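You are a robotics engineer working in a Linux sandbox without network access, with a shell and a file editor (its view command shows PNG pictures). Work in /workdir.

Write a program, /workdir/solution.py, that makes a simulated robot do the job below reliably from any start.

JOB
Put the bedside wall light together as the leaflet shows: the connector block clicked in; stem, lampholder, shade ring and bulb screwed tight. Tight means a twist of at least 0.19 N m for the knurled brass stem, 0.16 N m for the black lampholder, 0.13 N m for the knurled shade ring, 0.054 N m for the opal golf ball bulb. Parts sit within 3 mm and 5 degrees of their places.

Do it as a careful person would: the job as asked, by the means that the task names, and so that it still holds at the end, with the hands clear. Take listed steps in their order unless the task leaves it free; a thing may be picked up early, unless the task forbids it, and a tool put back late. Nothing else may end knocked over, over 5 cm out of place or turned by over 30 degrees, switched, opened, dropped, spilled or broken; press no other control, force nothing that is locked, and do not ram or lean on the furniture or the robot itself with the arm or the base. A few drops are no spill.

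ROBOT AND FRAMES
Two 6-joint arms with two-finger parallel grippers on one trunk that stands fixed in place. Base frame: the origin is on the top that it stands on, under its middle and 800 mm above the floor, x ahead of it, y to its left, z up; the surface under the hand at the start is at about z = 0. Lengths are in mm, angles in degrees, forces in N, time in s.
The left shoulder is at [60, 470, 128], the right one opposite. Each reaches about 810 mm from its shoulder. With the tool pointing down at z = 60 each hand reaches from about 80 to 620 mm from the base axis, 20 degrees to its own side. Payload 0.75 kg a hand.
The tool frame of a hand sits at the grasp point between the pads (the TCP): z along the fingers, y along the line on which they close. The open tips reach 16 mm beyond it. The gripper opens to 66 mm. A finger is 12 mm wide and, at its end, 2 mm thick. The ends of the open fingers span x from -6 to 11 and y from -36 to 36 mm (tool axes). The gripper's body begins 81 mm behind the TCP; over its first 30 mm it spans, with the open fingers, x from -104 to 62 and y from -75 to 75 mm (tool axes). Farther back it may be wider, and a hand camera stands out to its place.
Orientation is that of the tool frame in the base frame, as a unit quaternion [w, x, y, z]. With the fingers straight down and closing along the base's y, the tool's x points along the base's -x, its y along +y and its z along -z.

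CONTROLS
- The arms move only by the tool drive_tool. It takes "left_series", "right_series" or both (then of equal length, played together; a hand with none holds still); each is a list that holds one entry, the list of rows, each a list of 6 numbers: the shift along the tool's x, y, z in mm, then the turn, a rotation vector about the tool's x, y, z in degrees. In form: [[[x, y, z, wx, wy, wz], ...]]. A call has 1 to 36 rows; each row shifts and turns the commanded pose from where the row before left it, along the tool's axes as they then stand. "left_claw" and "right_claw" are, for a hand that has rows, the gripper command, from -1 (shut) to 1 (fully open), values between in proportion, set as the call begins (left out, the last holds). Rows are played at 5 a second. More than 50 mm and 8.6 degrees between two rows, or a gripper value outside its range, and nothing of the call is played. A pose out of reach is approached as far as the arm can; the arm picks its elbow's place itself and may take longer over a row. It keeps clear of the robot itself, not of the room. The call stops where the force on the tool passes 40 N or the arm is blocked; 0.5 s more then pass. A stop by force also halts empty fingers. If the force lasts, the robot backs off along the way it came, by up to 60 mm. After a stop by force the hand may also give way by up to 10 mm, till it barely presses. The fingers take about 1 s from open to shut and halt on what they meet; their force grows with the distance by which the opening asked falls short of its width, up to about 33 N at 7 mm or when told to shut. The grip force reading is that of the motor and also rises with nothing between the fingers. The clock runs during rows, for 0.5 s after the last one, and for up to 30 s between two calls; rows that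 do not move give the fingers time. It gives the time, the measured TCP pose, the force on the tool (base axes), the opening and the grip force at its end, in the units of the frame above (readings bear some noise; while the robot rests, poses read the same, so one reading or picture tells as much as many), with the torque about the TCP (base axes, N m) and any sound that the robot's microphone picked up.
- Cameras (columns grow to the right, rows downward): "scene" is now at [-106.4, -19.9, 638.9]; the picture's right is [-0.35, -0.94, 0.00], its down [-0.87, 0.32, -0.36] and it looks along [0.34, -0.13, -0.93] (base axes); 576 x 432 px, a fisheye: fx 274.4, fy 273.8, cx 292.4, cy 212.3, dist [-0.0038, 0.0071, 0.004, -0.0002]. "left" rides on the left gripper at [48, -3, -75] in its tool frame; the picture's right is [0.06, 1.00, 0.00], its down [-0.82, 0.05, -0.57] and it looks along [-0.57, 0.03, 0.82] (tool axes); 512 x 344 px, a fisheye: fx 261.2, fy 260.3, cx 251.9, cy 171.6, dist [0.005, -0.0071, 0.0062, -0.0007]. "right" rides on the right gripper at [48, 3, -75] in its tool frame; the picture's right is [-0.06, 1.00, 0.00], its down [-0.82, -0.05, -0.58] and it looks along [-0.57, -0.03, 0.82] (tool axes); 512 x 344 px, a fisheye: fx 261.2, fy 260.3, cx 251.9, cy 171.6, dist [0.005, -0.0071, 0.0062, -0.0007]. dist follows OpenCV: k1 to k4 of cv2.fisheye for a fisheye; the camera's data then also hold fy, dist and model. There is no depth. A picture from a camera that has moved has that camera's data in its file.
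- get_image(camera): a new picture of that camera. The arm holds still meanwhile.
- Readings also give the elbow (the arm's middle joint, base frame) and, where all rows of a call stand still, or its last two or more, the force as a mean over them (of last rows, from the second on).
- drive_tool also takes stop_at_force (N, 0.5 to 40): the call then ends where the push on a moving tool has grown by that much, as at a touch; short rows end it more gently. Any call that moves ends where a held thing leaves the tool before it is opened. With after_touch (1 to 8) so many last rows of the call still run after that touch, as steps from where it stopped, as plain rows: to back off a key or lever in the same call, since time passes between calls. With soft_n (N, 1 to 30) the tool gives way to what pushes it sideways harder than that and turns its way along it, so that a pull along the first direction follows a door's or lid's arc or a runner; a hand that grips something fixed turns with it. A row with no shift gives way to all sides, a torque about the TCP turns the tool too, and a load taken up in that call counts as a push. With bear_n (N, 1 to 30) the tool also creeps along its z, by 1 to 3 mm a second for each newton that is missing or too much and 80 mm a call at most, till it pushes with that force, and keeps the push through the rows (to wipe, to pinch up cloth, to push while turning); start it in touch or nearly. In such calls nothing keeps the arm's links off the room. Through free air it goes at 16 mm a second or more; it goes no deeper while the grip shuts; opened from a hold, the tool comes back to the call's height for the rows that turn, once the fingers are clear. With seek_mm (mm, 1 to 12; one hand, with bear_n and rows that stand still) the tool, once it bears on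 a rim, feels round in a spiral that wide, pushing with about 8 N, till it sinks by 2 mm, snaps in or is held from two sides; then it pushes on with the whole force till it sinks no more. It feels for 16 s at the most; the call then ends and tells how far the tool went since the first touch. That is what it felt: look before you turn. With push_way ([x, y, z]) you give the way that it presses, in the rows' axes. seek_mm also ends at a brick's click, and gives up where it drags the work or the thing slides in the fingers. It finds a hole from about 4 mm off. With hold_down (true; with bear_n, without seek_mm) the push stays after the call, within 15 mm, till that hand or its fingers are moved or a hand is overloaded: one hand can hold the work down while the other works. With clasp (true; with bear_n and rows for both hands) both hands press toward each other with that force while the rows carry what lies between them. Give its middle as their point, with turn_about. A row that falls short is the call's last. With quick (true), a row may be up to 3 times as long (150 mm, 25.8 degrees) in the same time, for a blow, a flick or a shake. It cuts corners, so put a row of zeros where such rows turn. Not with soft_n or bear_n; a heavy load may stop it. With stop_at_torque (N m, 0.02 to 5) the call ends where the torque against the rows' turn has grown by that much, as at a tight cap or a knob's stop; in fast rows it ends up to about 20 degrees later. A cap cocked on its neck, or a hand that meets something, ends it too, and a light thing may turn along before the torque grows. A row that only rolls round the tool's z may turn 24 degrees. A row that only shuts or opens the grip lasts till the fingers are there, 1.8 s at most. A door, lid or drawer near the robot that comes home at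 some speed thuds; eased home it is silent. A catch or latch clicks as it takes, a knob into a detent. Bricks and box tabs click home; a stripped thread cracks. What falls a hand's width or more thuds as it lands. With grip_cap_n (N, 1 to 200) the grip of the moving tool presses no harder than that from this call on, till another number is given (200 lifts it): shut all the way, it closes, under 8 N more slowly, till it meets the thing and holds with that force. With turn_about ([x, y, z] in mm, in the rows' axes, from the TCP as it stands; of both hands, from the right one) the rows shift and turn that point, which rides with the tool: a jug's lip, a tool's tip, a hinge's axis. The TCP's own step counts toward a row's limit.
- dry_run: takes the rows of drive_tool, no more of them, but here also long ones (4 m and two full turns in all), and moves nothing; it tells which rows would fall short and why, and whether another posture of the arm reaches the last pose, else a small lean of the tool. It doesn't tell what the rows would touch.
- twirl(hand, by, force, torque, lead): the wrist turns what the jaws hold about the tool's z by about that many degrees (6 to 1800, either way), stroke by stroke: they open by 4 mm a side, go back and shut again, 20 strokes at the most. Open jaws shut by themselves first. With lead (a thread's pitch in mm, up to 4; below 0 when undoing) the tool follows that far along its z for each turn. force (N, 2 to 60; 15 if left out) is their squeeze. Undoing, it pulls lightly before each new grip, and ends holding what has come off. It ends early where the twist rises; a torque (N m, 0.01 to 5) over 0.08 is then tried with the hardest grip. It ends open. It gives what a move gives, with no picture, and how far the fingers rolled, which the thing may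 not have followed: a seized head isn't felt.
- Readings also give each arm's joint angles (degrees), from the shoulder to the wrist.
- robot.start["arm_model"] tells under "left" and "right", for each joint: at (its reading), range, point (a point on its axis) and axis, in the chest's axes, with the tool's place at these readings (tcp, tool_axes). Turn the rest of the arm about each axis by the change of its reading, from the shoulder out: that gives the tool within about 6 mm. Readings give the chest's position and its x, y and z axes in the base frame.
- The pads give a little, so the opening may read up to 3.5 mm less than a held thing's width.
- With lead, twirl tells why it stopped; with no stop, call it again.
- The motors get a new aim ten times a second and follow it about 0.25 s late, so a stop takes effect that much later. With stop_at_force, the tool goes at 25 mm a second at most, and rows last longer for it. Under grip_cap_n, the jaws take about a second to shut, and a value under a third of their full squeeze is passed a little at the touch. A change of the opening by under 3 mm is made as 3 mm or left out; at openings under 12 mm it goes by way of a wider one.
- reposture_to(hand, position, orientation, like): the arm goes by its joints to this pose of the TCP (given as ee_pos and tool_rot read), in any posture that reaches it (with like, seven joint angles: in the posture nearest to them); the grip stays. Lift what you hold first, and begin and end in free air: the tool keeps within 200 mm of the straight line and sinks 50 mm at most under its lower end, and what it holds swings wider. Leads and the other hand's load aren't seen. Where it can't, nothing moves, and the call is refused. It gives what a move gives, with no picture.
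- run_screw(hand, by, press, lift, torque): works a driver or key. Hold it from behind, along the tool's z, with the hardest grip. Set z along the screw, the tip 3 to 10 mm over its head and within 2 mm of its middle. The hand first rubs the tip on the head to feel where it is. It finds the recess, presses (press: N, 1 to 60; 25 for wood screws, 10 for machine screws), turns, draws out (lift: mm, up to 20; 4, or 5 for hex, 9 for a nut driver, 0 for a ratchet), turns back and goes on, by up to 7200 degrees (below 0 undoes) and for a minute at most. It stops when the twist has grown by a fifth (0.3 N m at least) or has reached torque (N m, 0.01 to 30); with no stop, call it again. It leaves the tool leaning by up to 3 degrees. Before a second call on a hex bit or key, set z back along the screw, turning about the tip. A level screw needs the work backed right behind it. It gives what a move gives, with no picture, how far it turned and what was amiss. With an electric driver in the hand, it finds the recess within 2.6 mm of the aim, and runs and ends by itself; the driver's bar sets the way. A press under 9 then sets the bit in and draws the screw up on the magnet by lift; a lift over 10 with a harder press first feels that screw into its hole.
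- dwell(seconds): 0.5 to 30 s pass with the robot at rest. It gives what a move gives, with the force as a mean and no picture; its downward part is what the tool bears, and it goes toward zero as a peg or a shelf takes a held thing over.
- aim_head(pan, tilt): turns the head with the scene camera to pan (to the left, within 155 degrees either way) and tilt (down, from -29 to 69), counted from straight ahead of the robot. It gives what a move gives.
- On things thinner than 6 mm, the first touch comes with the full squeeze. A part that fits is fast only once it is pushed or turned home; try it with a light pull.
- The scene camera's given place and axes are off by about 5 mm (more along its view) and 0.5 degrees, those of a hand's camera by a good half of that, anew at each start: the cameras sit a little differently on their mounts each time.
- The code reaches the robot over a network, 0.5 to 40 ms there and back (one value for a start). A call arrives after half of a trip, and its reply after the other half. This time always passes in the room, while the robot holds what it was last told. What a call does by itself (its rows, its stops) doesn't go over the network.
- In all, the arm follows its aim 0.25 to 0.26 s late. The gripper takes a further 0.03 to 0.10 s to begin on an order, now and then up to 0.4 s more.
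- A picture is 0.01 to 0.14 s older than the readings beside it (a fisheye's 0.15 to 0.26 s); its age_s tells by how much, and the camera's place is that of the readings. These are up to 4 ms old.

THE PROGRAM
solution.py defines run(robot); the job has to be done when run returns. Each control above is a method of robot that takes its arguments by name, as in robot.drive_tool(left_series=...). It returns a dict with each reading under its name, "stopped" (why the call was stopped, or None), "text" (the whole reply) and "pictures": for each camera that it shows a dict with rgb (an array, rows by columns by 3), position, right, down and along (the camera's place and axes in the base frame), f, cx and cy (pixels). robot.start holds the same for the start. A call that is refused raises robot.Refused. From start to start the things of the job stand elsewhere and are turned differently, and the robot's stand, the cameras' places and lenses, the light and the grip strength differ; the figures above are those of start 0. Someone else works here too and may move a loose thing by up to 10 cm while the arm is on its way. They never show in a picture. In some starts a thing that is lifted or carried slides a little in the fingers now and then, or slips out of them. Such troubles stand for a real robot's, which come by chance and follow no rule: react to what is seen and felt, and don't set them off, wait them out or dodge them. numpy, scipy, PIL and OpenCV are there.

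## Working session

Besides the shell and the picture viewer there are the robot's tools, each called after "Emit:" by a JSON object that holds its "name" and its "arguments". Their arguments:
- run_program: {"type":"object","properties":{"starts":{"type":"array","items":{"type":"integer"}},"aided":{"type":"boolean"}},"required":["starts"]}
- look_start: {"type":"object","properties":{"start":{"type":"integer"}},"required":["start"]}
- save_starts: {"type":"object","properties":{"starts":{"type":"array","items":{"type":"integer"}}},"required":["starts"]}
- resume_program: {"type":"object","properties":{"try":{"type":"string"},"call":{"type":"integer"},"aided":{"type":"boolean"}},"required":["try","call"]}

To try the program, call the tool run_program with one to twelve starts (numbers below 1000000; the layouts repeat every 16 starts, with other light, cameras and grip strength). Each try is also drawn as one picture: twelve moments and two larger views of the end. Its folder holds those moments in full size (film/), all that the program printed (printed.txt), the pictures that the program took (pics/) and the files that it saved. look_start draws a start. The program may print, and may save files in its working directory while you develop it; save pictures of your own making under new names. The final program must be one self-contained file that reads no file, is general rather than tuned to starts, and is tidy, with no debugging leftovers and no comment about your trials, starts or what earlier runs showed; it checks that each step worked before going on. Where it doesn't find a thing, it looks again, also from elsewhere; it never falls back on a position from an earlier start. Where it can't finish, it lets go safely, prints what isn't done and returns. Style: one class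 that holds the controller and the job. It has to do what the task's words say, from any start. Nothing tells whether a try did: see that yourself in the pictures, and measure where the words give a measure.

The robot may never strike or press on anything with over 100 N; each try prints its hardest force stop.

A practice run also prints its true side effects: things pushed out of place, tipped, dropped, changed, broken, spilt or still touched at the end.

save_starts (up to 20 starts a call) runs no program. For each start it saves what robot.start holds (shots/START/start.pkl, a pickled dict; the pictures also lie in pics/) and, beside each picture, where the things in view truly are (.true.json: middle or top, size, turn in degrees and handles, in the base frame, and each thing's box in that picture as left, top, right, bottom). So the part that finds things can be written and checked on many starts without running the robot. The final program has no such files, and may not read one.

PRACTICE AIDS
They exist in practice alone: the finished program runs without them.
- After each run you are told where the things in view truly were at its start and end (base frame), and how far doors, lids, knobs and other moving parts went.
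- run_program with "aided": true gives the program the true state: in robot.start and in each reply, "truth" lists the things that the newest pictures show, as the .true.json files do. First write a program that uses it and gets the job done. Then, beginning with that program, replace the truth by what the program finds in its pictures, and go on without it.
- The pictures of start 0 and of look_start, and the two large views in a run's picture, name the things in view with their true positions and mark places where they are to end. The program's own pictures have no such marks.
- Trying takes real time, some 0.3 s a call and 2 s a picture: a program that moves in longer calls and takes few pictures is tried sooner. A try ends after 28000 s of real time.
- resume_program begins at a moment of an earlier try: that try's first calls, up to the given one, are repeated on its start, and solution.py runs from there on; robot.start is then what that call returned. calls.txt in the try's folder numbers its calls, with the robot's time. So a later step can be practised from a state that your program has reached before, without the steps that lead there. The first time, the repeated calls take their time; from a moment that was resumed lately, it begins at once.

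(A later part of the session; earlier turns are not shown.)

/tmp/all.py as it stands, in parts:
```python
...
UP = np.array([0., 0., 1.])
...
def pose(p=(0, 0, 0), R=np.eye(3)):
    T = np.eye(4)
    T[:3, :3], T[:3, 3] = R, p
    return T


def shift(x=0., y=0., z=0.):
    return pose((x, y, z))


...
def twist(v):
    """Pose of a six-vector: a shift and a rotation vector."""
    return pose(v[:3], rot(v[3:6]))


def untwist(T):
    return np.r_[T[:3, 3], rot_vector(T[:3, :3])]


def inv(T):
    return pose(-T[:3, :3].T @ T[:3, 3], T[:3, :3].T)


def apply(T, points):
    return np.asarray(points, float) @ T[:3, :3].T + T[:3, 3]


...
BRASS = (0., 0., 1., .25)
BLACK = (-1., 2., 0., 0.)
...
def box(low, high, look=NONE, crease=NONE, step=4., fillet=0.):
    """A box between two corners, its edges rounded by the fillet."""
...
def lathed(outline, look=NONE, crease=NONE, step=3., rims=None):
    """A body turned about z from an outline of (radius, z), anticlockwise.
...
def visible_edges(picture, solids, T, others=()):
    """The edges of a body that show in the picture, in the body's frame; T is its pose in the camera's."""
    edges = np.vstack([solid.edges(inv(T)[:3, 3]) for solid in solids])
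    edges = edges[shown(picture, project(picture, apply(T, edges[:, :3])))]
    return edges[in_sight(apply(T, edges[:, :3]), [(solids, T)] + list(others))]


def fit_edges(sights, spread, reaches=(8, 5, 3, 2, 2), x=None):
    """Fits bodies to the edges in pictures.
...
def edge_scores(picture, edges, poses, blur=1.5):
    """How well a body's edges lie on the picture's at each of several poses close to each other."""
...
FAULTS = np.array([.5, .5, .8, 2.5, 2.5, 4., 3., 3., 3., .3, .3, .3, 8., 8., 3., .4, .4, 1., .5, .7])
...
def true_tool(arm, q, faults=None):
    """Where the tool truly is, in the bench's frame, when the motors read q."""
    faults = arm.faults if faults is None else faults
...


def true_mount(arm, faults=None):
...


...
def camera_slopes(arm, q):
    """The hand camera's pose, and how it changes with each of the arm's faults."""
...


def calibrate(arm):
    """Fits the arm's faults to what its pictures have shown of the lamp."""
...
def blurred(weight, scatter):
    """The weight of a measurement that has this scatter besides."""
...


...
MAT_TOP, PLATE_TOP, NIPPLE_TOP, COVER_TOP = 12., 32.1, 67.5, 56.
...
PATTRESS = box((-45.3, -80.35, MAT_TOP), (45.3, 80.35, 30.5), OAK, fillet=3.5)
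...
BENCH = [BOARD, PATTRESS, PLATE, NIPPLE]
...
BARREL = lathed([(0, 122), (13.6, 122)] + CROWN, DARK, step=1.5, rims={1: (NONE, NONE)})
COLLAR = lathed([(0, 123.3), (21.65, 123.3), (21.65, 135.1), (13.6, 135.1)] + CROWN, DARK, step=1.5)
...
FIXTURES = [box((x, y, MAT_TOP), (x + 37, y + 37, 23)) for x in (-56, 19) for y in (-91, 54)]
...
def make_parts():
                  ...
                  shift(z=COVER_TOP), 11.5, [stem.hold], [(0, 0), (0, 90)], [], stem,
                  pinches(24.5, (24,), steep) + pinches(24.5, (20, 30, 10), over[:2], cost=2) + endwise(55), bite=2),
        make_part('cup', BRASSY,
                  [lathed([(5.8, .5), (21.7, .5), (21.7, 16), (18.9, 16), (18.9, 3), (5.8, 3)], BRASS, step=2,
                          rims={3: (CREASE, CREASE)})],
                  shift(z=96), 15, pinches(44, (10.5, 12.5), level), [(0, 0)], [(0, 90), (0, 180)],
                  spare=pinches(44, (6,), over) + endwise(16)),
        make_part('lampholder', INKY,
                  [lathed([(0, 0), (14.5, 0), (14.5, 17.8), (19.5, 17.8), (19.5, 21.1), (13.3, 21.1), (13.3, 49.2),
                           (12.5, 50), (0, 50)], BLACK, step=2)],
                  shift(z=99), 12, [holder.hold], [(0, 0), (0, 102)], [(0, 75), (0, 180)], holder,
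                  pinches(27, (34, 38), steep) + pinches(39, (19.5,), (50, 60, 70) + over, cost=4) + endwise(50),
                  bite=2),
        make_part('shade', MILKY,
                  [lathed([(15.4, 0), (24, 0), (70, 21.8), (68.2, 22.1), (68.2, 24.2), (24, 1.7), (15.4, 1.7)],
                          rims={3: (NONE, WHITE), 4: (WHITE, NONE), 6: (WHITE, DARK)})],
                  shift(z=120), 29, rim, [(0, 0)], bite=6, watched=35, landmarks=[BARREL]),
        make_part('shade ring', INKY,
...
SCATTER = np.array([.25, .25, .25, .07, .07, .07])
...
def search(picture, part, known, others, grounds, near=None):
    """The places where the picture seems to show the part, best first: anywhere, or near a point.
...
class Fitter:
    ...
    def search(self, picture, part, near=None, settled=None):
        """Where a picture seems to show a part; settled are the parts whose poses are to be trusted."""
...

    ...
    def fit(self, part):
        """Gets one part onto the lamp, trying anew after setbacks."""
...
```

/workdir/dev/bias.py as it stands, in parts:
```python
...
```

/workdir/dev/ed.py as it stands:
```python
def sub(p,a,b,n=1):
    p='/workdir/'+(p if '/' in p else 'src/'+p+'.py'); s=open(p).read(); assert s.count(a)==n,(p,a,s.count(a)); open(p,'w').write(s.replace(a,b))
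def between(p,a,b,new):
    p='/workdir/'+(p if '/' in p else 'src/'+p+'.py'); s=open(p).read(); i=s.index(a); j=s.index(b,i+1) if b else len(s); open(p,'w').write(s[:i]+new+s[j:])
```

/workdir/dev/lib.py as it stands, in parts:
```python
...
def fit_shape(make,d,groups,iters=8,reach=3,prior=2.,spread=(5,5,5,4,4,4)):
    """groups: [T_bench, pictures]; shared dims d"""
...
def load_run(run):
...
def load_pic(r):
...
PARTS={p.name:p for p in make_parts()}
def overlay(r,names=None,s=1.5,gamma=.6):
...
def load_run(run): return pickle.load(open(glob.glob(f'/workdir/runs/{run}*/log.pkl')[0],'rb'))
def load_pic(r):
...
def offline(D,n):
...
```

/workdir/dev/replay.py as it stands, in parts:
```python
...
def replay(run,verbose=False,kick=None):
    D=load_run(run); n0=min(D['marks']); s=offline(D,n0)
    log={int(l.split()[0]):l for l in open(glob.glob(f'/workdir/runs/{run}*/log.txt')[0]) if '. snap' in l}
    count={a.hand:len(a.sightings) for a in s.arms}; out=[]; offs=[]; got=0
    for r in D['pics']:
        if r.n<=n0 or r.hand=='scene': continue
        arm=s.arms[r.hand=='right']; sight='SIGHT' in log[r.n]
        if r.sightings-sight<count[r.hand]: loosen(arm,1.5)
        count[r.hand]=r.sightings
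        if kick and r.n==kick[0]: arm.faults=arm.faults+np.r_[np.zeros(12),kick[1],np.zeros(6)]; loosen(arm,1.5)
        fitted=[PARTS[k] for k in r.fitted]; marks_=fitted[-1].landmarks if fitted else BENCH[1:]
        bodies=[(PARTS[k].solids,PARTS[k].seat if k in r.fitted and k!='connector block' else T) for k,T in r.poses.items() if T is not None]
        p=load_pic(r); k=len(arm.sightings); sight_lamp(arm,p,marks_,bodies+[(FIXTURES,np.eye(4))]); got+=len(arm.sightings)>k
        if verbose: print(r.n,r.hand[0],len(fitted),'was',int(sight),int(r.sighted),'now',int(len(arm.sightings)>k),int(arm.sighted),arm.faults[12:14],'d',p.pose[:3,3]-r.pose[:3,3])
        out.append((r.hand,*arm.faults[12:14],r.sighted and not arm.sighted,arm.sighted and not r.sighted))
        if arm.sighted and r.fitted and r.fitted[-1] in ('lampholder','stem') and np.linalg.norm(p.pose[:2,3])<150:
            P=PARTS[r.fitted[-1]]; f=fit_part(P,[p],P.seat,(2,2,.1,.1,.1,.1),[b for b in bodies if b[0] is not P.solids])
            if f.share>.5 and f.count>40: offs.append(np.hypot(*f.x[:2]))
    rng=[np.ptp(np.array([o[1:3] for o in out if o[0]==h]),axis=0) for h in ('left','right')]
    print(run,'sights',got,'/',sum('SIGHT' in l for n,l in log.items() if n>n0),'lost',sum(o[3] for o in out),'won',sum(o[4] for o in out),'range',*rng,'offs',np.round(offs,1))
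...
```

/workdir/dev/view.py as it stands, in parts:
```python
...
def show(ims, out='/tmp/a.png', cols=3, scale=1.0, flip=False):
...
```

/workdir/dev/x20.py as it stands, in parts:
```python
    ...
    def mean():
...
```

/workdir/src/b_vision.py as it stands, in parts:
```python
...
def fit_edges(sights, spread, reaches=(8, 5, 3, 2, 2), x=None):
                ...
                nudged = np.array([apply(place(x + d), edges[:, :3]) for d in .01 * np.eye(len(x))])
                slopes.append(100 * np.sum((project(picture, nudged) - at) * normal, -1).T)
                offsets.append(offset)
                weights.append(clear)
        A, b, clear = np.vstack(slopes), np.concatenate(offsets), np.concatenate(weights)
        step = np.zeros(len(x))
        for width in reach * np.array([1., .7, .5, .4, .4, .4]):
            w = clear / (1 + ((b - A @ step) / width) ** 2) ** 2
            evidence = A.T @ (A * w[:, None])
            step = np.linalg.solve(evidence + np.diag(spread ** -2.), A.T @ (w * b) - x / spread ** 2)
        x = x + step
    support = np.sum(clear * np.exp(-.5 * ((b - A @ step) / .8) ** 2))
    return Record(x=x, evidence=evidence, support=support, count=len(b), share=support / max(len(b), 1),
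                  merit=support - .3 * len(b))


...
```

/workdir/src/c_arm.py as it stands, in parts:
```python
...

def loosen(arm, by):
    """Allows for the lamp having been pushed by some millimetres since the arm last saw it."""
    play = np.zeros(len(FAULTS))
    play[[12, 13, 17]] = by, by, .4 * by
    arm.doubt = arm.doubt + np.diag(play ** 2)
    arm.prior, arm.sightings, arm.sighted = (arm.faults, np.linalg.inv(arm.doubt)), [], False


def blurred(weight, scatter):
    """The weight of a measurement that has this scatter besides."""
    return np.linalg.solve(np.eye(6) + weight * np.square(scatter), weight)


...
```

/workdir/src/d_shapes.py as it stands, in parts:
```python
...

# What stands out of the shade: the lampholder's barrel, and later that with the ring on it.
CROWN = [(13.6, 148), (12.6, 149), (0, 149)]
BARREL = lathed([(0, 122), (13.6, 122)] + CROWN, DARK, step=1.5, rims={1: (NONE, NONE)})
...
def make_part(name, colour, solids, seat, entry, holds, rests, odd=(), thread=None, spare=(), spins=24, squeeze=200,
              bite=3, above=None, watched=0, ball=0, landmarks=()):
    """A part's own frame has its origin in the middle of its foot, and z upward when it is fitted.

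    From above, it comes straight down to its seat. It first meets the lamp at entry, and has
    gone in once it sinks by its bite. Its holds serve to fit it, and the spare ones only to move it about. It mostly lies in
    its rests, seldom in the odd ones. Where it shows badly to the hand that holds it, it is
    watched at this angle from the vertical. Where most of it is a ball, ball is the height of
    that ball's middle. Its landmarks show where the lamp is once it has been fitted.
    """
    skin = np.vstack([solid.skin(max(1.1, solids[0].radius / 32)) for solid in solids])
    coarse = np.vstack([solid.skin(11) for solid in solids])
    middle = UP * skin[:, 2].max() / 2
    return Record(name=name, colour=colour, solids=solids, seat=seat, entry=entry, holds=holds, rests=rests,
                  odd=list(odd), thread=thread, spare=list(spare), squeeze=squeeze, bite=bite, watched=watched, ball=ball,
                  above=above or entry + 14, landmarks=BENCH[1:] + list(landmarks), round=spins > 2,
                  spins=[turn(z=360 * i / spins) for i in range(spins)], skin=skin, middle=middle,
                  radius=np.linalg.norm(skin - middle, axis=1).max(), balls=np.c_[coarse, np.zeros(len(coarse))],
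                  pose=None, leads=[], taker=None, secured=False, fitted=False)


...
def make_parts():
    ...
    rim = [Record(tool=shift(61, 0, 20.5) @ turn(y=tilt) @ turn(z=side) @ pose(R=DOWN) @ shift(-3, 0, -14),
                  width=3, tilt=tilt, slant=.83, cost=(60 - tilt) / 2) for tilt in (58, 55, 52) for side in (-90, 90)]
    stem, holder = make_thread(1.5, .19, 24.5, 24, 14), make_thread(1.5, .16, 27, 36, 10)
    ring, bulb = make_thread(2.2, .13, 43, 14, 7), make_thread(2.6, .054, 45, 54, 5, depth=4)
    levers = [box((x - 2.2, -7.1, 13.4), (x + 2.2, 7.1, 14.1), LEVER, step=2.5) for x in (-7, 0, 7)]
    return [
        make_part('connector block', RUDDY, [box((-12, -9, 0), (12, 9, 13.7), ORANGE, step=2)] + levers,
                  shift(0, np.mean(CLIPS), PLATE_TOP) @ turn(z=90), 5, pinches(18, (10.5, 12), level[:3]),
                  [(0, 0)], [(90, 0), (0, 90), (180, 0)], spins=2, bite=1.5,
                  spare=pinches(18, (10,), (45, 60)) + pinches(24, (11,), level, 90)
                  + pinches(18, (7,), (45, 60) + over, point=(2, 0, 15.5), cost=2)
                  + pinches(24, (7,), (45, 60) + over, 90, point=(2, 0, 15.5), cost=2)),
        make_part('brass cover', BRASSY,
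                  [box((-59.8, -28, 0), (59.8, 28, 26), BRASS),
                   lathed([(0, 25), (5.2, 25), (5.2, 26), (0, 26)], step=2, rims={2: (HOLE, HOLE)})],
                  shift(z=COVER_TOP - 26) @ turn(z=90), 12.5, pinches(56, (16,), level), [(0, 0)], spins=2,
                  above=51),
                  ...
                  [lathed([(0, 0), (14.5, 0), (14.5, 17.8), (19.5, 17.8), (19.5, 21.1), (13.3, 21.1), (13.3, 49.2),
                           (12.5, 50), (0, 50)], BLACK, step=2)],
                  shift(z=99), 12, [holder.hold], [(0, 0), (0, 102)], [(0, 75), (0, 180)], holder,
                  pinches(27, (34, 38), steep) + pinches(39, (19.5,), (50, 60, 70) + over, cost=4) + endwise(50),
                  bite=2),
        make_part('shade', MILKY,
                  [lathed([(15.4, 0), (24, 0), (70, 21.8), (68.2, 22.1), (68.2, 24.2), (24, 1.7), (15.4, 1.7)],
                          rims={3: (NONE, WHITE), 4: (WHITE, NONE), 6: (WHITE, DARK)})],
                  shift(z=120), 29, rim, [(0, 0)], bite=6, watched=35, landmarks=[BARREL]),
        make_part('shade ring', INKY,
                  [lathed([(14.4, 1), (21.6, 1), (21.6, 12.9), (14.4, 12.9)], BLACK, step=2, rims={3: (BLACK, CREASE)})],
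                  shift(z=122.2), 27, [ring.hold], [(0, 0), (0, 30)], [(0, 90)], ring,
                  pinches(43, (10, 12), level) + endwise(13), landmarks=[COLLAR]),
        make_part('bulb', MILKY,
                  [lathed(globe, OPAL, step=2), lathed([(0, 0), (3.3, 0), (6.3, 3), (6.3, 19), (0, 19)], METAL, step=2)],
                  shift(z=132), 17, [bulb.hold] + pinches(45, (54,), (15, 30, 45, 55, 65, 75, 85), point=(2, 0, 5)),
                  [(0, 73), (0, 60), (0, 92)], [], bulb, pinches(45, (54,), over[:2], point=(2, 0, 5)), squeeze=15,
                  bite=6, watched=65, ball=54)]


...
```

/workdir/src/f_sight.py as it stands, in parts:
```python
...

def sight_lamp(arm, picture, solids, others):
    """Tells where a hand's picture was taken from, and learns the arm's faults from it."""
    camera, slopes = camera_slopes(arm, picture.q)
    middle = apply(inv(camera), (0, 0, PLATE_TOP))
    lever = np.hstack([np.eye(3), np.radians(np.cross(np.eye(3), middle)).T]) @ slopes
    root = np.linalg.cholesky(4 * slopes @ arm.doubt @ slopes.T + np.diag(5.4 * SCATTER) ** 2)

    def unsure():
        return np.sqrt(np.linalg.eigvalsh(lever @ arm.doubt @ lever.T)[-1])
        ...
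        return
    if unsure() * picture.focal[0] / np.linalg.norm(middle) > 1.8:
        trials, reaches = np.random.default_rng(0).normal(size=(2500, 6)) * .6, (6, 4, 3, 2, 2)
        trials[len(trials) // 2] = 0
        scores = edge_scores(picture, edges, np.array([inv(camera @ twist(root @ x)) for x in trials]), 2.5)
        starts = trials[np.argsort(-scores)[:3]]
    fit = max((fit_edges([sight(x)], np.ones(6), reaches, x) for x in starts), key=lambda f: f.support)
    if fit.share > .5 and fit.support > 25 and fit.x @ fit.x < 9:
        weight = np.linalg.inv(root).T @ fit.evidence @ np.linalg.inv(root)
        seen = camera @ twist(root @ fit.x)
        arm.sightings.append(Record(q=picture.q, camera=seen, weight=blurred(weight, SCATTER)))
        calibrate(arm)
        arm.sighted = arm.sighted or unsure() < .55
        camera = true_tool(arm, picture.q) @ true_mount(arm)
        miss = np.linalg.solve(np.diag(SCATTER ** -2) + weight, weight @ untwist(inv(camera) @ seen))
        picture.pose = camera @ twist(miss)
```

```bash
cd /workdir && cp -r src /tmp/src_ctx9 && python3 - <<'E'
exec(open('dev/ed.py').read())
sub('b_vision',"""            evidence = A.T @ (A * w[:, None])
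            step = np.linalg.solve(evidence + np.diag(spread ** -2.), A.T @ (w * b) - x / spread ** 2)
""","""            step = np.linalg.solve(A.T @ (A * w[:, None]) + np.diag(spread ** -2.), A.T @ (w * b) - x / spread ** 2)
""")
sub('b_vision',"""    return Record(x=x, evidence=evidence, support=support, count=len(b), share=support / max(len(b), 1),
                  merit=support - .3 * len(b))
""","""    return Record(x=x, slopes=A * np.sqrt(w)[:, None], support=support, count=len(b), share=support / max(len(b), 1),
                  merit=support - .3 * len(b))


def firm_evidence(slopes):
    \"\"\"What the points of a fit tell about its unknowns, without what only a few stray points tell.\"\"\"
    for _ in range(4):
        sway = np.sum(slopes @ np.linalg.inv(slopes.T @ slopes + np.eye(slopes.shape[1])) * slopes, 1)
        slopes = slopes[sway < .2]
    return slopes.T @ slopes
""")
sub('f_sight',"fit.evidence","firm_evidence(fit.slopes)")
E
python3 dev/replay.py 028_start24 028_start25 028_start26 028_start27
python3 - <<'E'
exec(open('/workdir/dev/ed.py').read())
sub('d_shapes',"""# What stands out of the shade: the lampholder's barrel, and later that with the ring on it.
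""","""# The cover in its place, and what stands out of the shade: the lampholder's barrel, later with the ring on it.
HOOD = box((-28, -59.8, COVER_TOP - 26), (28, 59.8, COVER_TOP), BRASS)
""")
sub('d_shapes',"landmarks=BENCH[1:] + list(landmarks)","landmarks=[PATTRESS, *landmarks]")
sub('d_shapes',"landmarks=()):","landmarks=(HOOD,)):")
sub('d_shapes',"spins=2, bite=1.5,","spins=2, bite=1.5, landmarks=BENCH[2:],")
sub('d_shapes',"landmarks=[BARREL]","landmarks=[HOOD, BARREL]")
sub('d_shapes',"landmarks=[COLLAR]","landmarks=[HOOD, COLLAR]")
E
python3 dev/replay.py 028_start24 028_start25 028_start26 028_start27
```

```text
028_start24 sights 77 / 82 lost 8 won 1 range [2.23 9.17] [2.34 3.83] offs []
028_start25 sights 79 / 79 lost 0 won 2 range [3.05 6.28] [1.27 2.54] offs [1.  0.3]
028_start26 sights 69 / 69 lost 1 won 0 range [1.77 1.98] [2.17 2.55] offs [0.6 0.2]
028_start27 sights 68 / 67 lost 0 won 4 range [ 4.1  10.44] [1.11 3.3 ] offs []
028_start24 sights 124 / 82 lost 0 won 30 range [2.74 2.99] [2.4  1.01] offs [0.9 0.8]
028_start25 sights 99 / 79 lost 0 won 16 range [2.94 2.63] [1.7  2.85] offs [1.1 1.1 0.8]
028_start26 sights 85 / 69 lost 1 won 3 range [1.43 2.07] [1.79 3.78] offs [0.8 0.4]
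028_start27 sights 80 / 67 lost 4 won 13 range [4.94 2.69] [1.42 3.37] offs [1.]
```

```bash
cd /workdir && (python3 dev/replay.py 028_start28 028_start30 028_start35 028_start38 026_start1/ 026_start2 026_start4 026_start5 2>&1 | tail -12 > /tmp/o1 &) ; cat > /tmp/r2.py <<'E'
__name__='x'
exec(open('/workdir/dev/replay.py').read())
def firm_evidence(slopes): return slopes.T@slopes
for run in '028_start24 028_start25 028_start26 028_start27 028_start28 028_start30 028_start35 028_start38'.split(): replay(run)
E
python3 /tmp/r2.py; sleep 5; echo; cat /tmp/o1
```

```text
028_start24 sights 124 / 82 lost 0 won 34 range [2.72 3.13] [2.65 1.39] offs [1.  0.8]
028_start25 sights 99 / 79 lost 0 won 17 range [2.88 2.65] [1.7  2.82] offs [0.8 1.3 0.9]
028_start26 sights 87 / 69 lost 0 won 7 range [1.64 2.01] [2.37 3.67] offs [0.7 0.3]
028_start27 sights 78 / 67 lost 4 won 14 range [4.99 2.57] [1.4  3.46] offs [1.]
028_start28 sights 65 / 49 lost 0 won 10 range [3.94 2.79] [2.39 2.43] offs [1.4]
028_start30 sights 95 / 77 lost 0 won 15 range [3.47 3.35] [1.98 5.3 ] offs [0.9]
028_start35 sights 64 / 46 lost 0 won 9 range [1.5  1.94] [0.65 3.71] offs []
028_start38 sights 74 / 63 lost 0 won 3 range [1.8 1.9] [2.54 3.48] offs [0.9]

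028_start28 sights 65 / 49 lost 0 won 10 range [3.88 2.93] [2.45 2.46] offs [1.4]
028_start30 sights 95 / 77 lost 0 won 11 range [3.54 3.09] [1.67 6.22] offs [0.9]
028_start35 sights 64 / 46 lost 0 won 3 range [1.69 1.81] [1.49 3.5 ] offs []
028_start38 sights 74 / 63 lost 1 won 3 range [1.95 1.92] [2.48 3.42] offs [0.9]
Traceback (most recent call last):
  File "/workdir/dev/replay.py", line 25, in <module>
    for run in sys.argv[1:]: replay(run)
                             ~~~~~~^^^^^
  File "/workdir/dev/replay.py", line 5, in replay
    D=load_run(run); n0=min(D['marks']); s=offline(D,n0)
  File "<string>", line 79, in load_run
IndexError: list index out of range
```

```bash
cd /workdir && cat > /tmp/r2.py <<'E'
__name__='x'
exec(open('/workdir/dev/replay.py').read())
replay(sys.argv[1],True)
E
python3 /tmp/r2.py 028_start30 | grep " r " | grep "now 1" | sed -E 's/ +/ /g; s/ d .*//; s/was . . now . //' | tr '\n' '|' | fold -w 220; echo;  python3 /tmp/r2.py 028_start27 | grep " l " | grep "now 1" | sed -E 's/ +/ /g; s/ d .*//; s/was . . now . //' | tr '\n' '|' | fold -w 220
```

```text
251 r 4 0 [7.14 2.1 ]|253 r 4 0 [7.33 2.06]|256 r 4 0 [ 6.59 -1.5 ]|259 r 4 0 [ 6.37 -2.14]|266 r 4 1 [ 6.34 -2.23]|269 r 4 1 [ 6.38 -2.62]|279 r 4 1 [ 6.47 -3.22]|281 r 4 1 [ 6.83 -2.84]|285 r 4 1 [ 6.88 -3.09]|293 r 4 
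1 [ 6.83 -3.03]|296 r 4 1 [ 6.82 -3.09]|305 r 4 1 [ 6.62 -2.22]|313 r 4 1 [ 6.47 -2.42]|321 r 4 1 [ 7.36 -2.22]|329 r 4 1 [ 7.68 -3.22]|337 r 4 1 [ 7.02 -4.08]|350 r 4 1 [ 7.51 -3.78]|352 r 4 1 [ 7.67 -2.98]|356 r 5 1 [ 
7.33 -2.56]|395 r 5 0 [ 7.51 -2.55]|397 r 5 1 [ 7.26 -1.62]|403 r 6 1 [ 7.38 -1.68]|471 r 6 0 [ 7.38 -4.12]|475 r 6 1 [ 7.65 -2.96]|507 r 7 1 [ 7.69 -3.07]|515 r 7 1 [ 7.7 -3.09]|518 r 7 1 [ 7.76 -3.61]|526 r 7 1 [ 7.68 
-3.54]|529 r 7 1 [ 7.71 -3.12]|537 r 7 1 [ 7.71 -3.14]|540 r 7 1 [ 7.57 -3.4 ]|562 r 7 0 [ 7.53 -2.83]|590 r 7 1 [ 8.01 -3.5 ]|592 r 7 1 [ 7.95 -3.48]|605 r 7 1 [ 7.44 -2.59]|614 r 7 1 [ 7.73 -2.57]|622 r 7 1 [ 7.72 -2.5
2]|632 r 7 1 [ 7.7 -2.59]|645 r 7 1 [ 7.85 -2.61]|647 r 7 1 [ 7.79 -2.54]|
51 l 0 1 [ 6.12 -1.32]|61 l 0 1 [ 4.9 -2.16]|63 l 0 1 [ 4.95 -2.26]|71 l 1 1 [ 4.72 -1.23]|74 l 1 1 [ 4.55 -0.98]|79 l 1 1 [ 4.46 -1.03]|92 l 1 1 [ 4.32 -1.28]|94 l 1 1 [ 4.41 -1.24]|98 l 2 1 [ 4.3 -1.18]|102 l 2 1 [ 4.2
5 -1.13]|104 l 2 1 [ 4.29 -1.06]|112 l 2 1 [ 5.17 -2.77]|121 l 2 1 [ 5.13 -2.68]|123 l 2 1 [ 5.3 -2.71]|125 l 2 1 [ 5.42 -2.65]|128 l 2 1 [ 5.58 -2.56]|137 l 2 1 [ 5.65 -2.42]|150 l 2 0 [ 5.83 -2.42]|158 l 2 1 [ 6.65 -2.
2 ]|166 l 2 1 [ 6.2 -2.3]|177 l 2 1 [ 7.2 -2.92]|186 l 2 1 [ 7.67 -3.67]|194 l 2 1 [ 8.13 -3.56]|206 l 2 1 [ 8.49 -3.59]|208 l 2 1 [ 8.31 -3.36]|210 l 2 1 [ 8.29 -3.38]|216 l 3 1 [ 8.27 -3.25]|218 l 3 1 [ 8.22 -3.19]|222
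 l 3 1 [ 8.19 -3.1 ]|231 l 3 1 [ 8.23 -3.19]|241 l 3 1 [ 7.85 -3.24]|243 l 3 1 [ 7.85 -3.28]|245 l 3 1 [ 7.98 -3.18]|275 l 4 1 [ 8.17 -3.45]|283 l 4 1 [ 8.09 -3.43]|285 l 4 1 [ 8.14 -3.38]|287 l 4 1 [ 8.16 -3.39]|289 l 4
 1 [ 8.13 -3.4 ]|295 l 4 1 [ 8.14 -3.3 ]|298 l 4 1 [ 8.18 -3.29]|307 l 4 1 [ 7.94 -2.36]|315 l 4 1 [ 7.87 -2.19]|323 l 4 0 [ 8.64 -2.21]|331 l 4 1 [ 8.41 -2.66]|339 l 4 1 [ 8.28 -3.18]|352 l 4 1 [ 8.36 -3.2 ]|354 l 4 1 [
 8.44 -3.16]|356 l 4 1 [ 8.3 -3.22]|395 l 5 1 [ 8.25 -3.21]|406 l 6 1 [ 8.18 -3.24]|409 l 6 1 [ 8.27 -3.28]|415 l 6 1 [ 8.31 -3.41]|425 l 6 1 [ 8.34 -3.27]|427 l 6 1 [ 8.26 -3.25]|429 l 6 1 [ 8.26 -3.24]|432 l 6 1 [ 8.25
 -3.24]|438 l 6 1 [ 8.23 -3.26]|441 l 6 1 [ 8.43 -3.23]|492 l 6 1 [ 8.85 -2.57]|494 l 6 1 [ 8.85 -2.2 ]|518 l 7 1 [ 8.95 -2.25]|521 l 7 1 [ 9.03 -2.32]|529 l 7 1 [ 9.06 -2.32]|532 l 7 1 [ 9.2 -2.28]|548 l 7 1 [ 8.92 -2.1
6]|550 l 7 1 [ 8.94 -2.19]|594 l 7 1 [ 8.97 -2.52]|596 l 7 1 [ 8.91 -2.8 ]|
```

```bash
cd /workdir && python3 - <<'E'
exec(open('dev/ed.py').read())
between('f_sight','def sight_lamp',None,'''def spot_camera(arm, picture, solids, others, doubt):
    """Fits the place of a hand's camera to the lamp in its picture, as far as the doubt allows; or gives None."""
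    camera, slopes = camera_slopes(arm, picture.q)
    root = np.linalg.cholesky(4 * slopes @ doubt @ slopes.T + np.diag(5.4 * SCATTER) ** 2)

    def sight(x):
        view = inv(camera @ twist(root @ x))
        return picture, solids, lambda x: inv(camera @ twist(root @ x)), [(body, view @ T) for body, T in others]

    starts, reaches, distance = [np.zeros(6)], (3, 2, 2), np.linalg.norm(camera[:3, 3] - PLATE_TOP * UP)
    edges = visible_edges(picture, solids, inv(camera), sight(starts[0])[3])
    if len(edges) < 35 or distance > 330:
        return None
    if unsureness(arm, picture.q, doubt) * picture.focal[0] / distance > 1.8:
        trials, reaches = np.random.default_rng(0).normal(size=(2500, 6)) * .6, (6, 4, 3, 2, 2)
        trials[len(trials) // 2] = 0
        scores = edge_scores(picture, edges, np.array([inv(camera @ twist(root @ x)) for x in trials]), 2.5)
        starts = trials[np.argsort(-scores)[:3]]
    fit = max((fit_edges([sight(x)], np.ones(6), reaches, x) for x in starts), key=lambda f: f.merit)
    fit.camera, fit.weight = camera @ twist(root @ fit.x), np.linalg.inv(root).T @ firm_evidence(fit.slopes) @ np.linalg.inv(root)
    fit.good = fit.share > .5 and fit.support > 25 and fit.x @ fit.x < 9
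    return fit


def sight_lamp(arm, picture, solids, others):
    """Tells where a hand's picture was taken from, and learns the arm's faults from it."""
    fit = spot_camera(arm, picture, solids, others, arm.doubt)
    if fit and not (arm.sighted and fit.share > .7):
        far = spot_camera(arm, picture, solids, others, arm.doubt + shove(6))
        if far.good and far.support > 1.1 * fit.support + 8:
            loosen(arm, 6)
            fit = far
    miss = np.zeros(6)
    if fit and fit.good:
        arm.sightings.append(Record(q=picture.q, camera=fit.camera, weight=blurred(fit.weight, SCATTER)))
        calibrate(arm)
        arm.sighted = arm.sighted or unsureness(arm, picture.q, arm.doubt) < .55
        miss = untwist(inv(camera_slopes(arm, picture.q)[0]) @ fit.camera)
        miss = np.linalg.solve(np.diag(SCATTER ** -2) + fit.weight, fit.weight @ miss)
    picture.pose = true_tool(arm, picture.q) @ true_mount(arm) @ twist(miss)
''')
between('c_arm','def loosen','def blurred','''def unsureness(arm, q, doubt):
    """By how much the lamp may lie off where the hand's camera expects it."""
    camera, slopes = camera_slopes(arm, q)
    lever = np.hstack([np.eye(3), np.radians(np.cross(np.eye(3), apply(inv(camera), PLATE_TOP * UP))).T]) @ slopes
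    return np.sqrt(np.linalg.eigvalsh(lever @ doubt @ lever.T)[-1])


def shove(by):
    """The doubt about an arm's faults that comes of the lamp being pushed by some millimetres."""
    play = np.zeros(len(FAULTS))
    play[[12, 13, 17]] = by, by, .4 * by
    return np.diag(play ** 2)


def loosen(arm, by):
    """Allows for the lamp having been pushed since the arm last saw it."""
    arm.doubt = arm.doubt + shove(by)
    arm.prior, arm.sightings, arm.sighted = (arm.faults, np.linalg.inv(arm.doubt)), [], False


''')
sub('dev/replay.py',"p=load_pic(r); k=len(arm.sightings); sight_lamp(arm,p,marks_,bodies+[(FIXTURES,np.eye(4))]); got+=len(arm.sightings)>k",
"p=load_pic(r); k=arm.sightings; f0=arm.faults; sight_lamp(arm,p,marks_,bodies+[(FIXTURES,np.eye(4))]); got+=arm.faults is not f0; k=len(arm.sightings)-(arm.faults is not f0) if k is arm.sightings else print('  FAR',r.n,r.hand,f0[12:14],arm.faults[12:14]) or 0")
E
(python3 dev/replay.py 028_start28 028_start30 028_start35 028_start38 026_start2 026_start4 026_start5 2>&1 | tail -32 > /tmp/o1 &) ; time python3 dev/replay.py 028_start24 028_start25 028_start26 028_start27 026_start6 026_start7 026_start13; sleep 15; cat /tmp/o1
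```

```text
  FAR 279 right [16.49 -1.03] [16.47 -1.72]
  FAR 520 left [15.25  2.15] [15.21  2.14]
  FAR 554 right [16.09 -0.86] [15.41 -2.08]
  FAR 556 right [15.41 -2.08] [15.04 -1.35]
  FAR 560 right [15.04 -1.35] [11.69  0.31]
  FAR 674 left [14.81  3.5 ] [15.09  4.11]
  FAR 685 right [14.33 -1.01] [16.07 -1.23]
  FAR 718 left [15.24  4.08] [14.12  5.46]
  FAR 726 left [14.12  5.46] [16.02  5.  ]
  FAR 750 left [15.01  3.61] [18.15  5.65]
  FAR 753 right [15.78 -0.88] [10.92 -4.25]
  FAR 757 right [10.92 -4.25] [ 0.51 -9.35]
  FAR 763 right [ 0.51 -9.35] [ 8.41 -3.9 ]
028_start24 sights 127 / 82 lost 41 won 30 range [4.25 4.4 ] [15.98  9.66] offs [0.9 0.8]
  FAR 386 left [-7.24 -7.22] [-8.89 -7.18]
  FAR 642 left [-8.71 -6.4 ] [-7.17 -6.49]
  FAR 652 right [-3.82 -0.46] [-2.87 -0.15]
028_start25 sights 99 / 79 lost 0 won 16 range [2.92 2.63] [1.7  2.75] offs [1.1 1.1 0.8]
  FAR 192 right [-2.38  4.85] [-2.97  5.52]
  FAR 466 right [-3.09  3.14] [-2.29  4.6 ]
  FAR 473 left [-2.96  9.06] [-2.57  8.55]
  FAR 512 right [-2.29  4.6 ] [-1.85  3.31]
  FAR 548 right [-1.86  3.42] [-2.21  4.14]
028_start26 sights 85 / 69 lost 1 won 3 range [1.44 2.06] [1.73 3.81] offs [0.7 0.4]
  FAR 543 right [14.58 -2.85] [13.56 -2.17]
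028_start27 sights 80 / 67 lost 4 won 13 range [4.94 2.69] [1.73 3.37] offs [1.]
  FAR 131 right [-1.54 11.17] [-0.45 10.29]
  FAR 186 right [ 0.87 11.  ] [ 0.19 10.16]
  FAR 283 right [1.14 8.42] [-0.46  9.93]
  FAR 448 right [-0.22  9.35] [0.31 6.79]
  FAR 509 right [0.73 7.2 ] [-0.76 10.09]
  FAR 635 right [0.27 7.05] [-0.26  6.09]
026_start6 sights 104 / 81 lost 1 won 9 range [1.55 2.  ] [2.74 5.14] offs []
  FAR 291 left [11.22  0.13] [10.27  1.53]
  FAR 331 right [6.53 0.26] [ 5.42 -1.36]
  FAR 485 right [ 4.22 -2.3 ] [ 3.63 -2.91]
  FAR 631 right [ 2.59 -3.11] [ 4.29 -1.38]
026_start7 sights 88 / 77 lost 2 won 8 range [3.12 4.62] [4.07 3.66] offs [0.2]
  FAR 480 left [ 0.18 -2.02] [-0.96 -0.53]
  FAR 492 right [ 3.58 -6.8 ] [ 1.85 -8.58]
  FAR 530 left [-0.18 -1.82] [ 0.13 -1.11]
  FAR 544 left [ 0.49 -1.43] [ 0.88 -3.43]
026_start13 sights 73 / 54 lost 0 won 6 range [2.67 2.9 ] [1.73 1.78] offs [1.1 1.2 2.1]
  FAR 187 left [-6.34 -3.65] [-6.32 -3.81]
  FAR 367 right [1.44 1.07] [ 2.43 -1.24]
  FAR 474 right [2.67 0.11] [2.97 1.21]
028_start28 sights 65 / 49 lost 0 won 10 range [3.89 2.6 ] [2.45 3.34] offs [1.4]
  FAR 350 right [ 7.02 -4.08] [ 7.35 -3.62]
028_start30 sights 95 / 77 lost 0 won 11 range [3.52 3.11] [1.67 6.41] offs [0.9]
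  FAR 174 left [-6.5   1.91] [-6.36  1.68]
  FAR 393 right [4.68 4.92] [3.87 3.62]
028_start35 sights 65 / 46 lost 0 won 5 range [1.7  1.82] [2.17 4.09] offs []
  FAR 305 right [ 4.94 -1.8 ] [ 4.05 -2.27]
028_start38 sights 74 / 63 lost 1 won 3 range [1.97 1.92] [2.48 3.42] offs [0.9]
  FAR 172 right [5.85 1.22] [ 6.57 -0.13]
  FAR 213 right [6.5  0.41] [5.87 1.83]
  FAR 390 right [6.07 0.49] [ 5.74 -0.38]
  FAR 441 right [5.   1.36] [4.62 2.16]
  FAR 521 right [5.39 1.8 ] [6.17 2.67]
  FAR 557 right [6.19 2.69] [5.85 2.44]
  FAR 572 right [5.89 2.31] [7.04 3.49]
026_start2 sights 74 / 47 lost 0 won 13 range [1.18 1.99] [2.42 3.87] offs [1.1 0.5]
  FAR 243 left [10.87 -0.83] [ 8.21 -3.02]
  FAR 358 right [-3.68  3.45] [-4.76  0.9 ]
  FAR 447 left [10.77 -2.65] [12.33 -2.15]
026_start4 sights 66 / 48 lost 2 won 3 range [4.12 2.72] [1.59 3.87] offs [1.  0.4]
  FAR 382 left [-4.1   8.03] [-5.22  8.03]
  FAR 568 left [-3.03  8.09] [-4.95  7.56]
  FAR 607 left [-3.44  8.16] [-3.62  8.88]
026_start5 sights 74 / 62 lost 3 won 7 range [2.54 2.56] [0.94 1.81] offs [1.2 1.4]
real	2m4.930s
user	2m3.635s
sys	0m0.581s
```

```bash
cd /workdir && python3 - <<'E'
exec(open('dev/ed.py').read())
sub('f_sight',"""    if fit and not (arm.sighted and fit.share > .7):
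        far = spot_camera(arm, picture, solids, others, arm.doubt + shove(6))
        if far.good and far.support > 1.1 * fit.support + 8:
""","""    if fit and not arm.sighted:
        far = spot_camera(arm, picture, solids, others, arm.doubt + shove(6))
        apart = np.linalg.norm(apply(far.camera @ inv(fit.camera), PLATE_TOP * UP)[:2])
        if far.good and apart > 5 and far.merit > 1.1 * fit.merit + 6:
""")
E
cat > /tmp/r3.py <<'E'
__name__='x'
exec(open('/workdir/dev/replay.py').read())
# single-picture kick test on track_lamp/inspect pictures
import copy
rng=np.random.default_rng(1); res=[]
for run in sys.argv[1:]:
    D=load_run(run); ms=sorted(D['marks'])
    for r in D['pics']:
        if r.hand=='scene' or not r.sighted or r.sightings<1 or r.n<ms[0] or r.held or np.linalg.norm(r.pose[:2,3])>150 or rng.random()>.3: continue
        later=[m for m in ms if m>=r.n]
        if not later: continue
        s=offline(D,later[0]); arm=s.arms[r.hand=='right']
        fitted=[PARTS[k] for k in r.fitted]; marks_=fitted[-1].landmarks if fitted else BENCH[1:]
        bodies=[(PARTS[k].solids,PARTS[k].seat if k in r.fitted and k!='connector block' else T) for k,T in r.poses.items() if T is not None]+[(FIXTURES,np.eye(4))]
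        loosen(arm,1.5); p=load_pic(r); sight_lamp(arm,p,marks_,bodies)
        if not arm.sighted: continue
        ref=p.pose; a=rng.uniform(0,6.3); d=rng.choice([6,10,14]); arm.faults=arm.faults+np.r_[np.zeros(12),d*np.cos(a),d*np.sin(a),np.zeros(6)]; loosen(arm,1.5)
        for k in range(3):
            p=load_pic(r); sight_lamp(arm,p,marks_,bodies)
            if arm.sighted: break
            loosen(arm,2.5)
        res.append((d,len(fitted),k,arm.sighted,np.linalg.norm(apply(p.pose@inv(ref),60*UP)-60*UP)))
res=np.array(res)
for d in (6,10,14):
    x=res[res[:,0]==d]; print(d,len(x),'ok',((x[:,3]>0)&(x[:,4]<2)).sum(),'wrong lock',x[(x[:,3]>0)&(x[:,4]>=2)][:,[1,4]].round(1).tolist(),'none',(x[:,3]==0).sum(),'rounds',x[:,2].mean().round(1))
E
(python3 /tmp/r3.py 028_start25 028_start26 028_start27 028_start30 028_start38 028_start28 > /tmp/o1 2>&1 &); sed 's/^# single.*/shove0=shove\ndef shove(by): return shove0(0 if by==6 else by)/' /tmp/r3.py > /tmp/r4.py; python3 /tmp/r4.py 028_start25 028_start26 028_start27 028_start30 028_start38 028_start28; sleep 20; echo with; cat /tmp/o1
```

```text
6 14 ok 14 wrong lock [] none 0 rounds 0.1
10 18 ok 18 wrong lock [] none 0 rounds 0.4
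14 17 ok 13 wrong lock [[2.0, 8.5], [4.0, 10.6], [2.0, 12.6], [5.0, 11.1]] none 0 rounds 0.8
with
6 14 ok 14 wrong lock [] none 0 rounds 0.1
10 18 ok 18 wrong lock [] none 0 rounds 0.2
14 17 ok 17 wrong lock [] none 0 rounds 0.5
```

```bash
cd /workdir && cat > /tmp/v.py <<'E'
exec(open('/workdir/dev/lib.py').read())
import os,re
P=PARTS['lampholder']; G={'seat':[], 'mat':[]}
for run in sorted(glob.glob('/workdir/runs/02[68]_*')):
    if run.endswith('24'): continue
    D=load_run(os.path.basename(run)); 
    for l in open(run+'/log.txt'):
        m=re.search(r'^ *(\d+) .*< (locate|inspect) True lampholder: mine \[(.*?)\] t([\d.]+)',l)
        if m and float(m[4])<10:
            n=int(m[1]); rs=[r for r in D['pics'] if r.n<=n and r.hand!='scene'][-2:]; mid=np.array(m[3].split(),float)
            if m[2]=='inspect': G['seat'].append([shift(*mid[:2],99),[load_pic(r) for r in rs]])
            elif mid[2]<45: G['mat'].append([shift(*mid[:2],12),[load_pic(r) for r in rs]])
def make(d): return [lathed([(0, 0), (d[0], 0), (d[0], d[1]), (d[2], d[1]), (d[2], d[3]), (d[4], d[3]), (d[4], d[5]-.8),(d[4]-.8, d[5]), (0, d[5])], BLACK, step=2)]
for k in G:
    print(k,len(G[k]))
    import io,contextlib
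    o=io.StringIO()
    with contextlib.redirect_stdout(o): fit_shape(make,[14.5,17.8,19.5,21.1,13.3,50],G[k],iters=5,spread=(1.5,1.5,.01,.01,.01,.01))
    print(o.getvalue().split('   at')[0])
E
python3 /tmp/v.py; python3 dev/bias.py 026 028
```

```text
seat 15
[13.79 16.07 19.94 21.07 14.01 50.2 ] sd [0.06 0.22 0.04 0.12 0.03 0.05] share [0.7  0.68 0.66 0.63 0.54 0.75 0.66 0.62 0.66 0.6  0.65 0.67 0.69 0.69 0.68]

mat 14
[14.79 17.95 19.9  21.27 13.95 50.29] sd [0.05 0.21 0.03 0.15 0.03 0.08] share [0.89 0.74 0.95 0.92 0.87 0.76 0.77 0.82 0.9  0.92 0.94 0.56 0.91 0.83]

('inspect', 'brass cover', 'up') 16 med [-0.3  0.7  0.8  0.6 43.8] mad*1.5 [0.45 0.3  0.23 0.38 0.22] max [0.9 1.2 1.1 1.6]
('inspect', 'bulb', 'up') 22 med [ -0.4   -0.2    0.85   0.5  174.35] mad*1.5 [0.3  0.23 0.67 0.3  6.15] max [0.9 0.8 1.5 1.4]
('inspect', 'connector block', 'up') 17 med [-0.2  0.1  1.4  0.6 40.4] mad*1.5 [0.15 0.15 0.15 0.3  0.15] max [0.6 0.4 1.7 1.3]
('inspect', 'cup', 'up') 15 med [ -0.3   0.2   0.8   0.3 104.8] mad*1.5 [0.6  0.45 0.3  0.   0.3 ] max [1.1 1.3 1.2 0.7]
('inspect', 'lampholder', 'up') 20 med [ -0.6    0.15   1.85   0.8  125.85] mad*1.5 [0.52 0.75 0.82 0.3  0.82] max [1.8 3.3 3.6 2.2]
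('inspect', 'shade', 'up') 15 med [  0.1   0.6   0.6   0.6 132.6] mad*1.5 [0.6  0.75 0.6  0.15 0.6 ] max [1.7 1.7 1.8 0.8]
('inspect', 'shade ring', 'up') 15 med [ -0.2   0.1  -0.6   0.9 128.4] mad*1.5 [0.45 0.3  0.3  0.3  0.3 ] max [0.9 0.9 1.  1.3]
('inspect', 'stem', 'up') 16 med [-0.3  -0.1   1.    1.   84.05] mad*1.5 [0.38 0.38 0.52 0.45 0.53] max [0.9 0.7 1.7 2. ]
('locate', 'brass cover', 'up') 18 med [-0.55  0.2   0.35  0.   25.35] mad*1.5 [0.52 0.3  0.22 0.   0.23] max [1.8 0.9 0.6 4.7]
('locate', 'bulb', 'ly') 21 med [-1.  -0.7  0.5  0.4 30.5] mad*1.5 [3.3  1.5  0.75 0.45 3.9 ] max [11.3  5.7  6.9 29.1]
('locate', 'connector block', 'up') 16 med [-0.6   0.05  0.65  0.   19.65] mad*1.5 [0.3  0.38 0.45 0.   0.45] max [1.9 1.2 1.9 6.7]
('locate', 'cup', 'up') 16 med [-0.1  0.2  0.2  0.  20.2] mad*1.5 [1.35 1.2  0.38 0.   0.38] max [2.3 2.4 0.6 0. ]
('locate', 'lampholder', 'ly') 21 med [-0.5  0.7  1.4 -0.2 32.4] mad*1.5 [1.8  1.05 0.45 0.75 0.6 ] max [2.7 3.1 2.3 0.8]
('locate', 'lampholder', 'up') 16 med [-1.   0.5  2.4  0.2 39.4] mad*1.5 [0.75 1.05 0.45 0.3  0.45] max [1.7 1.5 3.4 0.6]
('locate', 'shade', 'up') 17 med [-0.9 -0.2 -0.6  0.  24.4] mad*1.5 [0.9  0.75 0.15 0.   0.15] max [24.1  5.2  1.1  1. ]
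('locate', 'shade ring', 'ly') 3 med [ 0.   1.6 -0.3 -0.3 16.1] mad*1.5 [1.65 2.25 0.6  0.   0.  ] max [3.  3.1 0.9 0.3]
('locate', 'shade ring', 'up') 13 med [ 0.1 -0.3 -0.7  0.  18.3] mad*1.5 [0.75 0.75 0.15 0.   0.15] max [1.8 1.3 1.2 0. ]
('locate', 'stem', 'ly') 18 med [-0.1   0.45  0.15 -0.8  25.  ] mad*1.5 [0.6  0.83 0.9  1.43 0.75] max [1.  1.3 1.2 2.5]
('locate', 'stem', 'up') 16 med [-0.3  0.3 -0.4  0.  39.6] mad*1.5 [0.45 0.45 0.15 0.   0.15] max [0.8 1.6 0.8 0. ]
```

```bash
cd /workdir && python3 - <<'E'
exec(open('dev/ed.py').read())
sub('d_shapes',"""[lathed([(0, 0), (14.5, 0), (14.5, 17.8), (19.5, 17.8), (19.5, 21.1), (13.3, 21.1), (13.3, 49.2),
                           (12.5, 50), (0, 50)], BLACK, step=2)],""","""[lathed([(0, 0), (14.7, 0), (14.7, 17.9), (19.9, 17.9), (19.9, 21.2), (14, 21.2), (14, 49.4),
                           (13.2, 50.2), (0, 50.2)], BLACK, step=2)],""")
E
grep -n "choose_move\|XX\|< locate\|MARK" runs/028_start28/log.txt | tail -12 | sed -E 's/ +/ /g' | cut -c1-170;  grep -n "choose_move\|XX\|< locate\|MARK" runs/028_start35/log.txt | tail -8 | sed -E 's/ +/ /g' | cut -c1-170
cat > /tmp/v.py <<'E'
exec(open('/workdir/dev/lib.py').read())
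ims=[]
for run in ('028_start28','028_start35'):
    D=load_run(run); rs=[r for r in D['pics'] if r.hand!='scene'][-2:]
    for r in rs: ims.append(overlay(r,['bulb'],1.3))
show(ims,cols=2)
E
python3 /tmp/v.py
```

```text
608: 488 1058 XX make_room no hand can take it from where it lies
611: 488 1058 == MARK find bulb
619: 494 1079 < locate True bulb: mine [ 131.2 -311.5 29.9] t71.6 ERR [-0.8 0.5 0.9] t71 y-70 cpu 3
621: 494 1079 XX make_room no hand can take it from where it lies
624: 494 1079 == MARK find bulb
632: 500 1102 < locate True bulb: mine [ 130.9 -311.0 30.2] t71.6 ERR [-1.1 1.0 1.2] t71 y-70 cpu 4
634: 500 1102 XX make_room no hand can take it from where it lies
637: 500 1102 == MARK find bulb
645: 506 1125 < locate True bulb: mine [ 131.0 -311.2 30.2] t71.4 ERR [-1.0 0.8 1.2] t71 y-70 cpu 4
647: 506 1125 XX make_room no hand can take it from where it lies
649: 506 1125 == MARK stop
650: 506 1125 XX recover dev: too many setbacks
622: 532 1120 == MARK find bulb
630: 538 1141 < locate True bulb: mine [ 136.1 -320.9 35.6] t93.2 ERR [ 1.1 -0.9 0.6] t93 y125 cpu 5
632: 538 1141 XX make_room no hand can take it from where it lies
635: 538 1141 == MARK find bulb
643: 544 1162 < locate True bulb: mine [ 136.2 -321.0 35.3] t93.4 ERR [ 1.2 -1.0 0.3] t93 y125 cpu 4
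645: 544 1162 XX make_room no hand can take it from where it lies
647: 544 1162 == MARK stop
648: 544 1162 XX recover dev: too many setbacks
```

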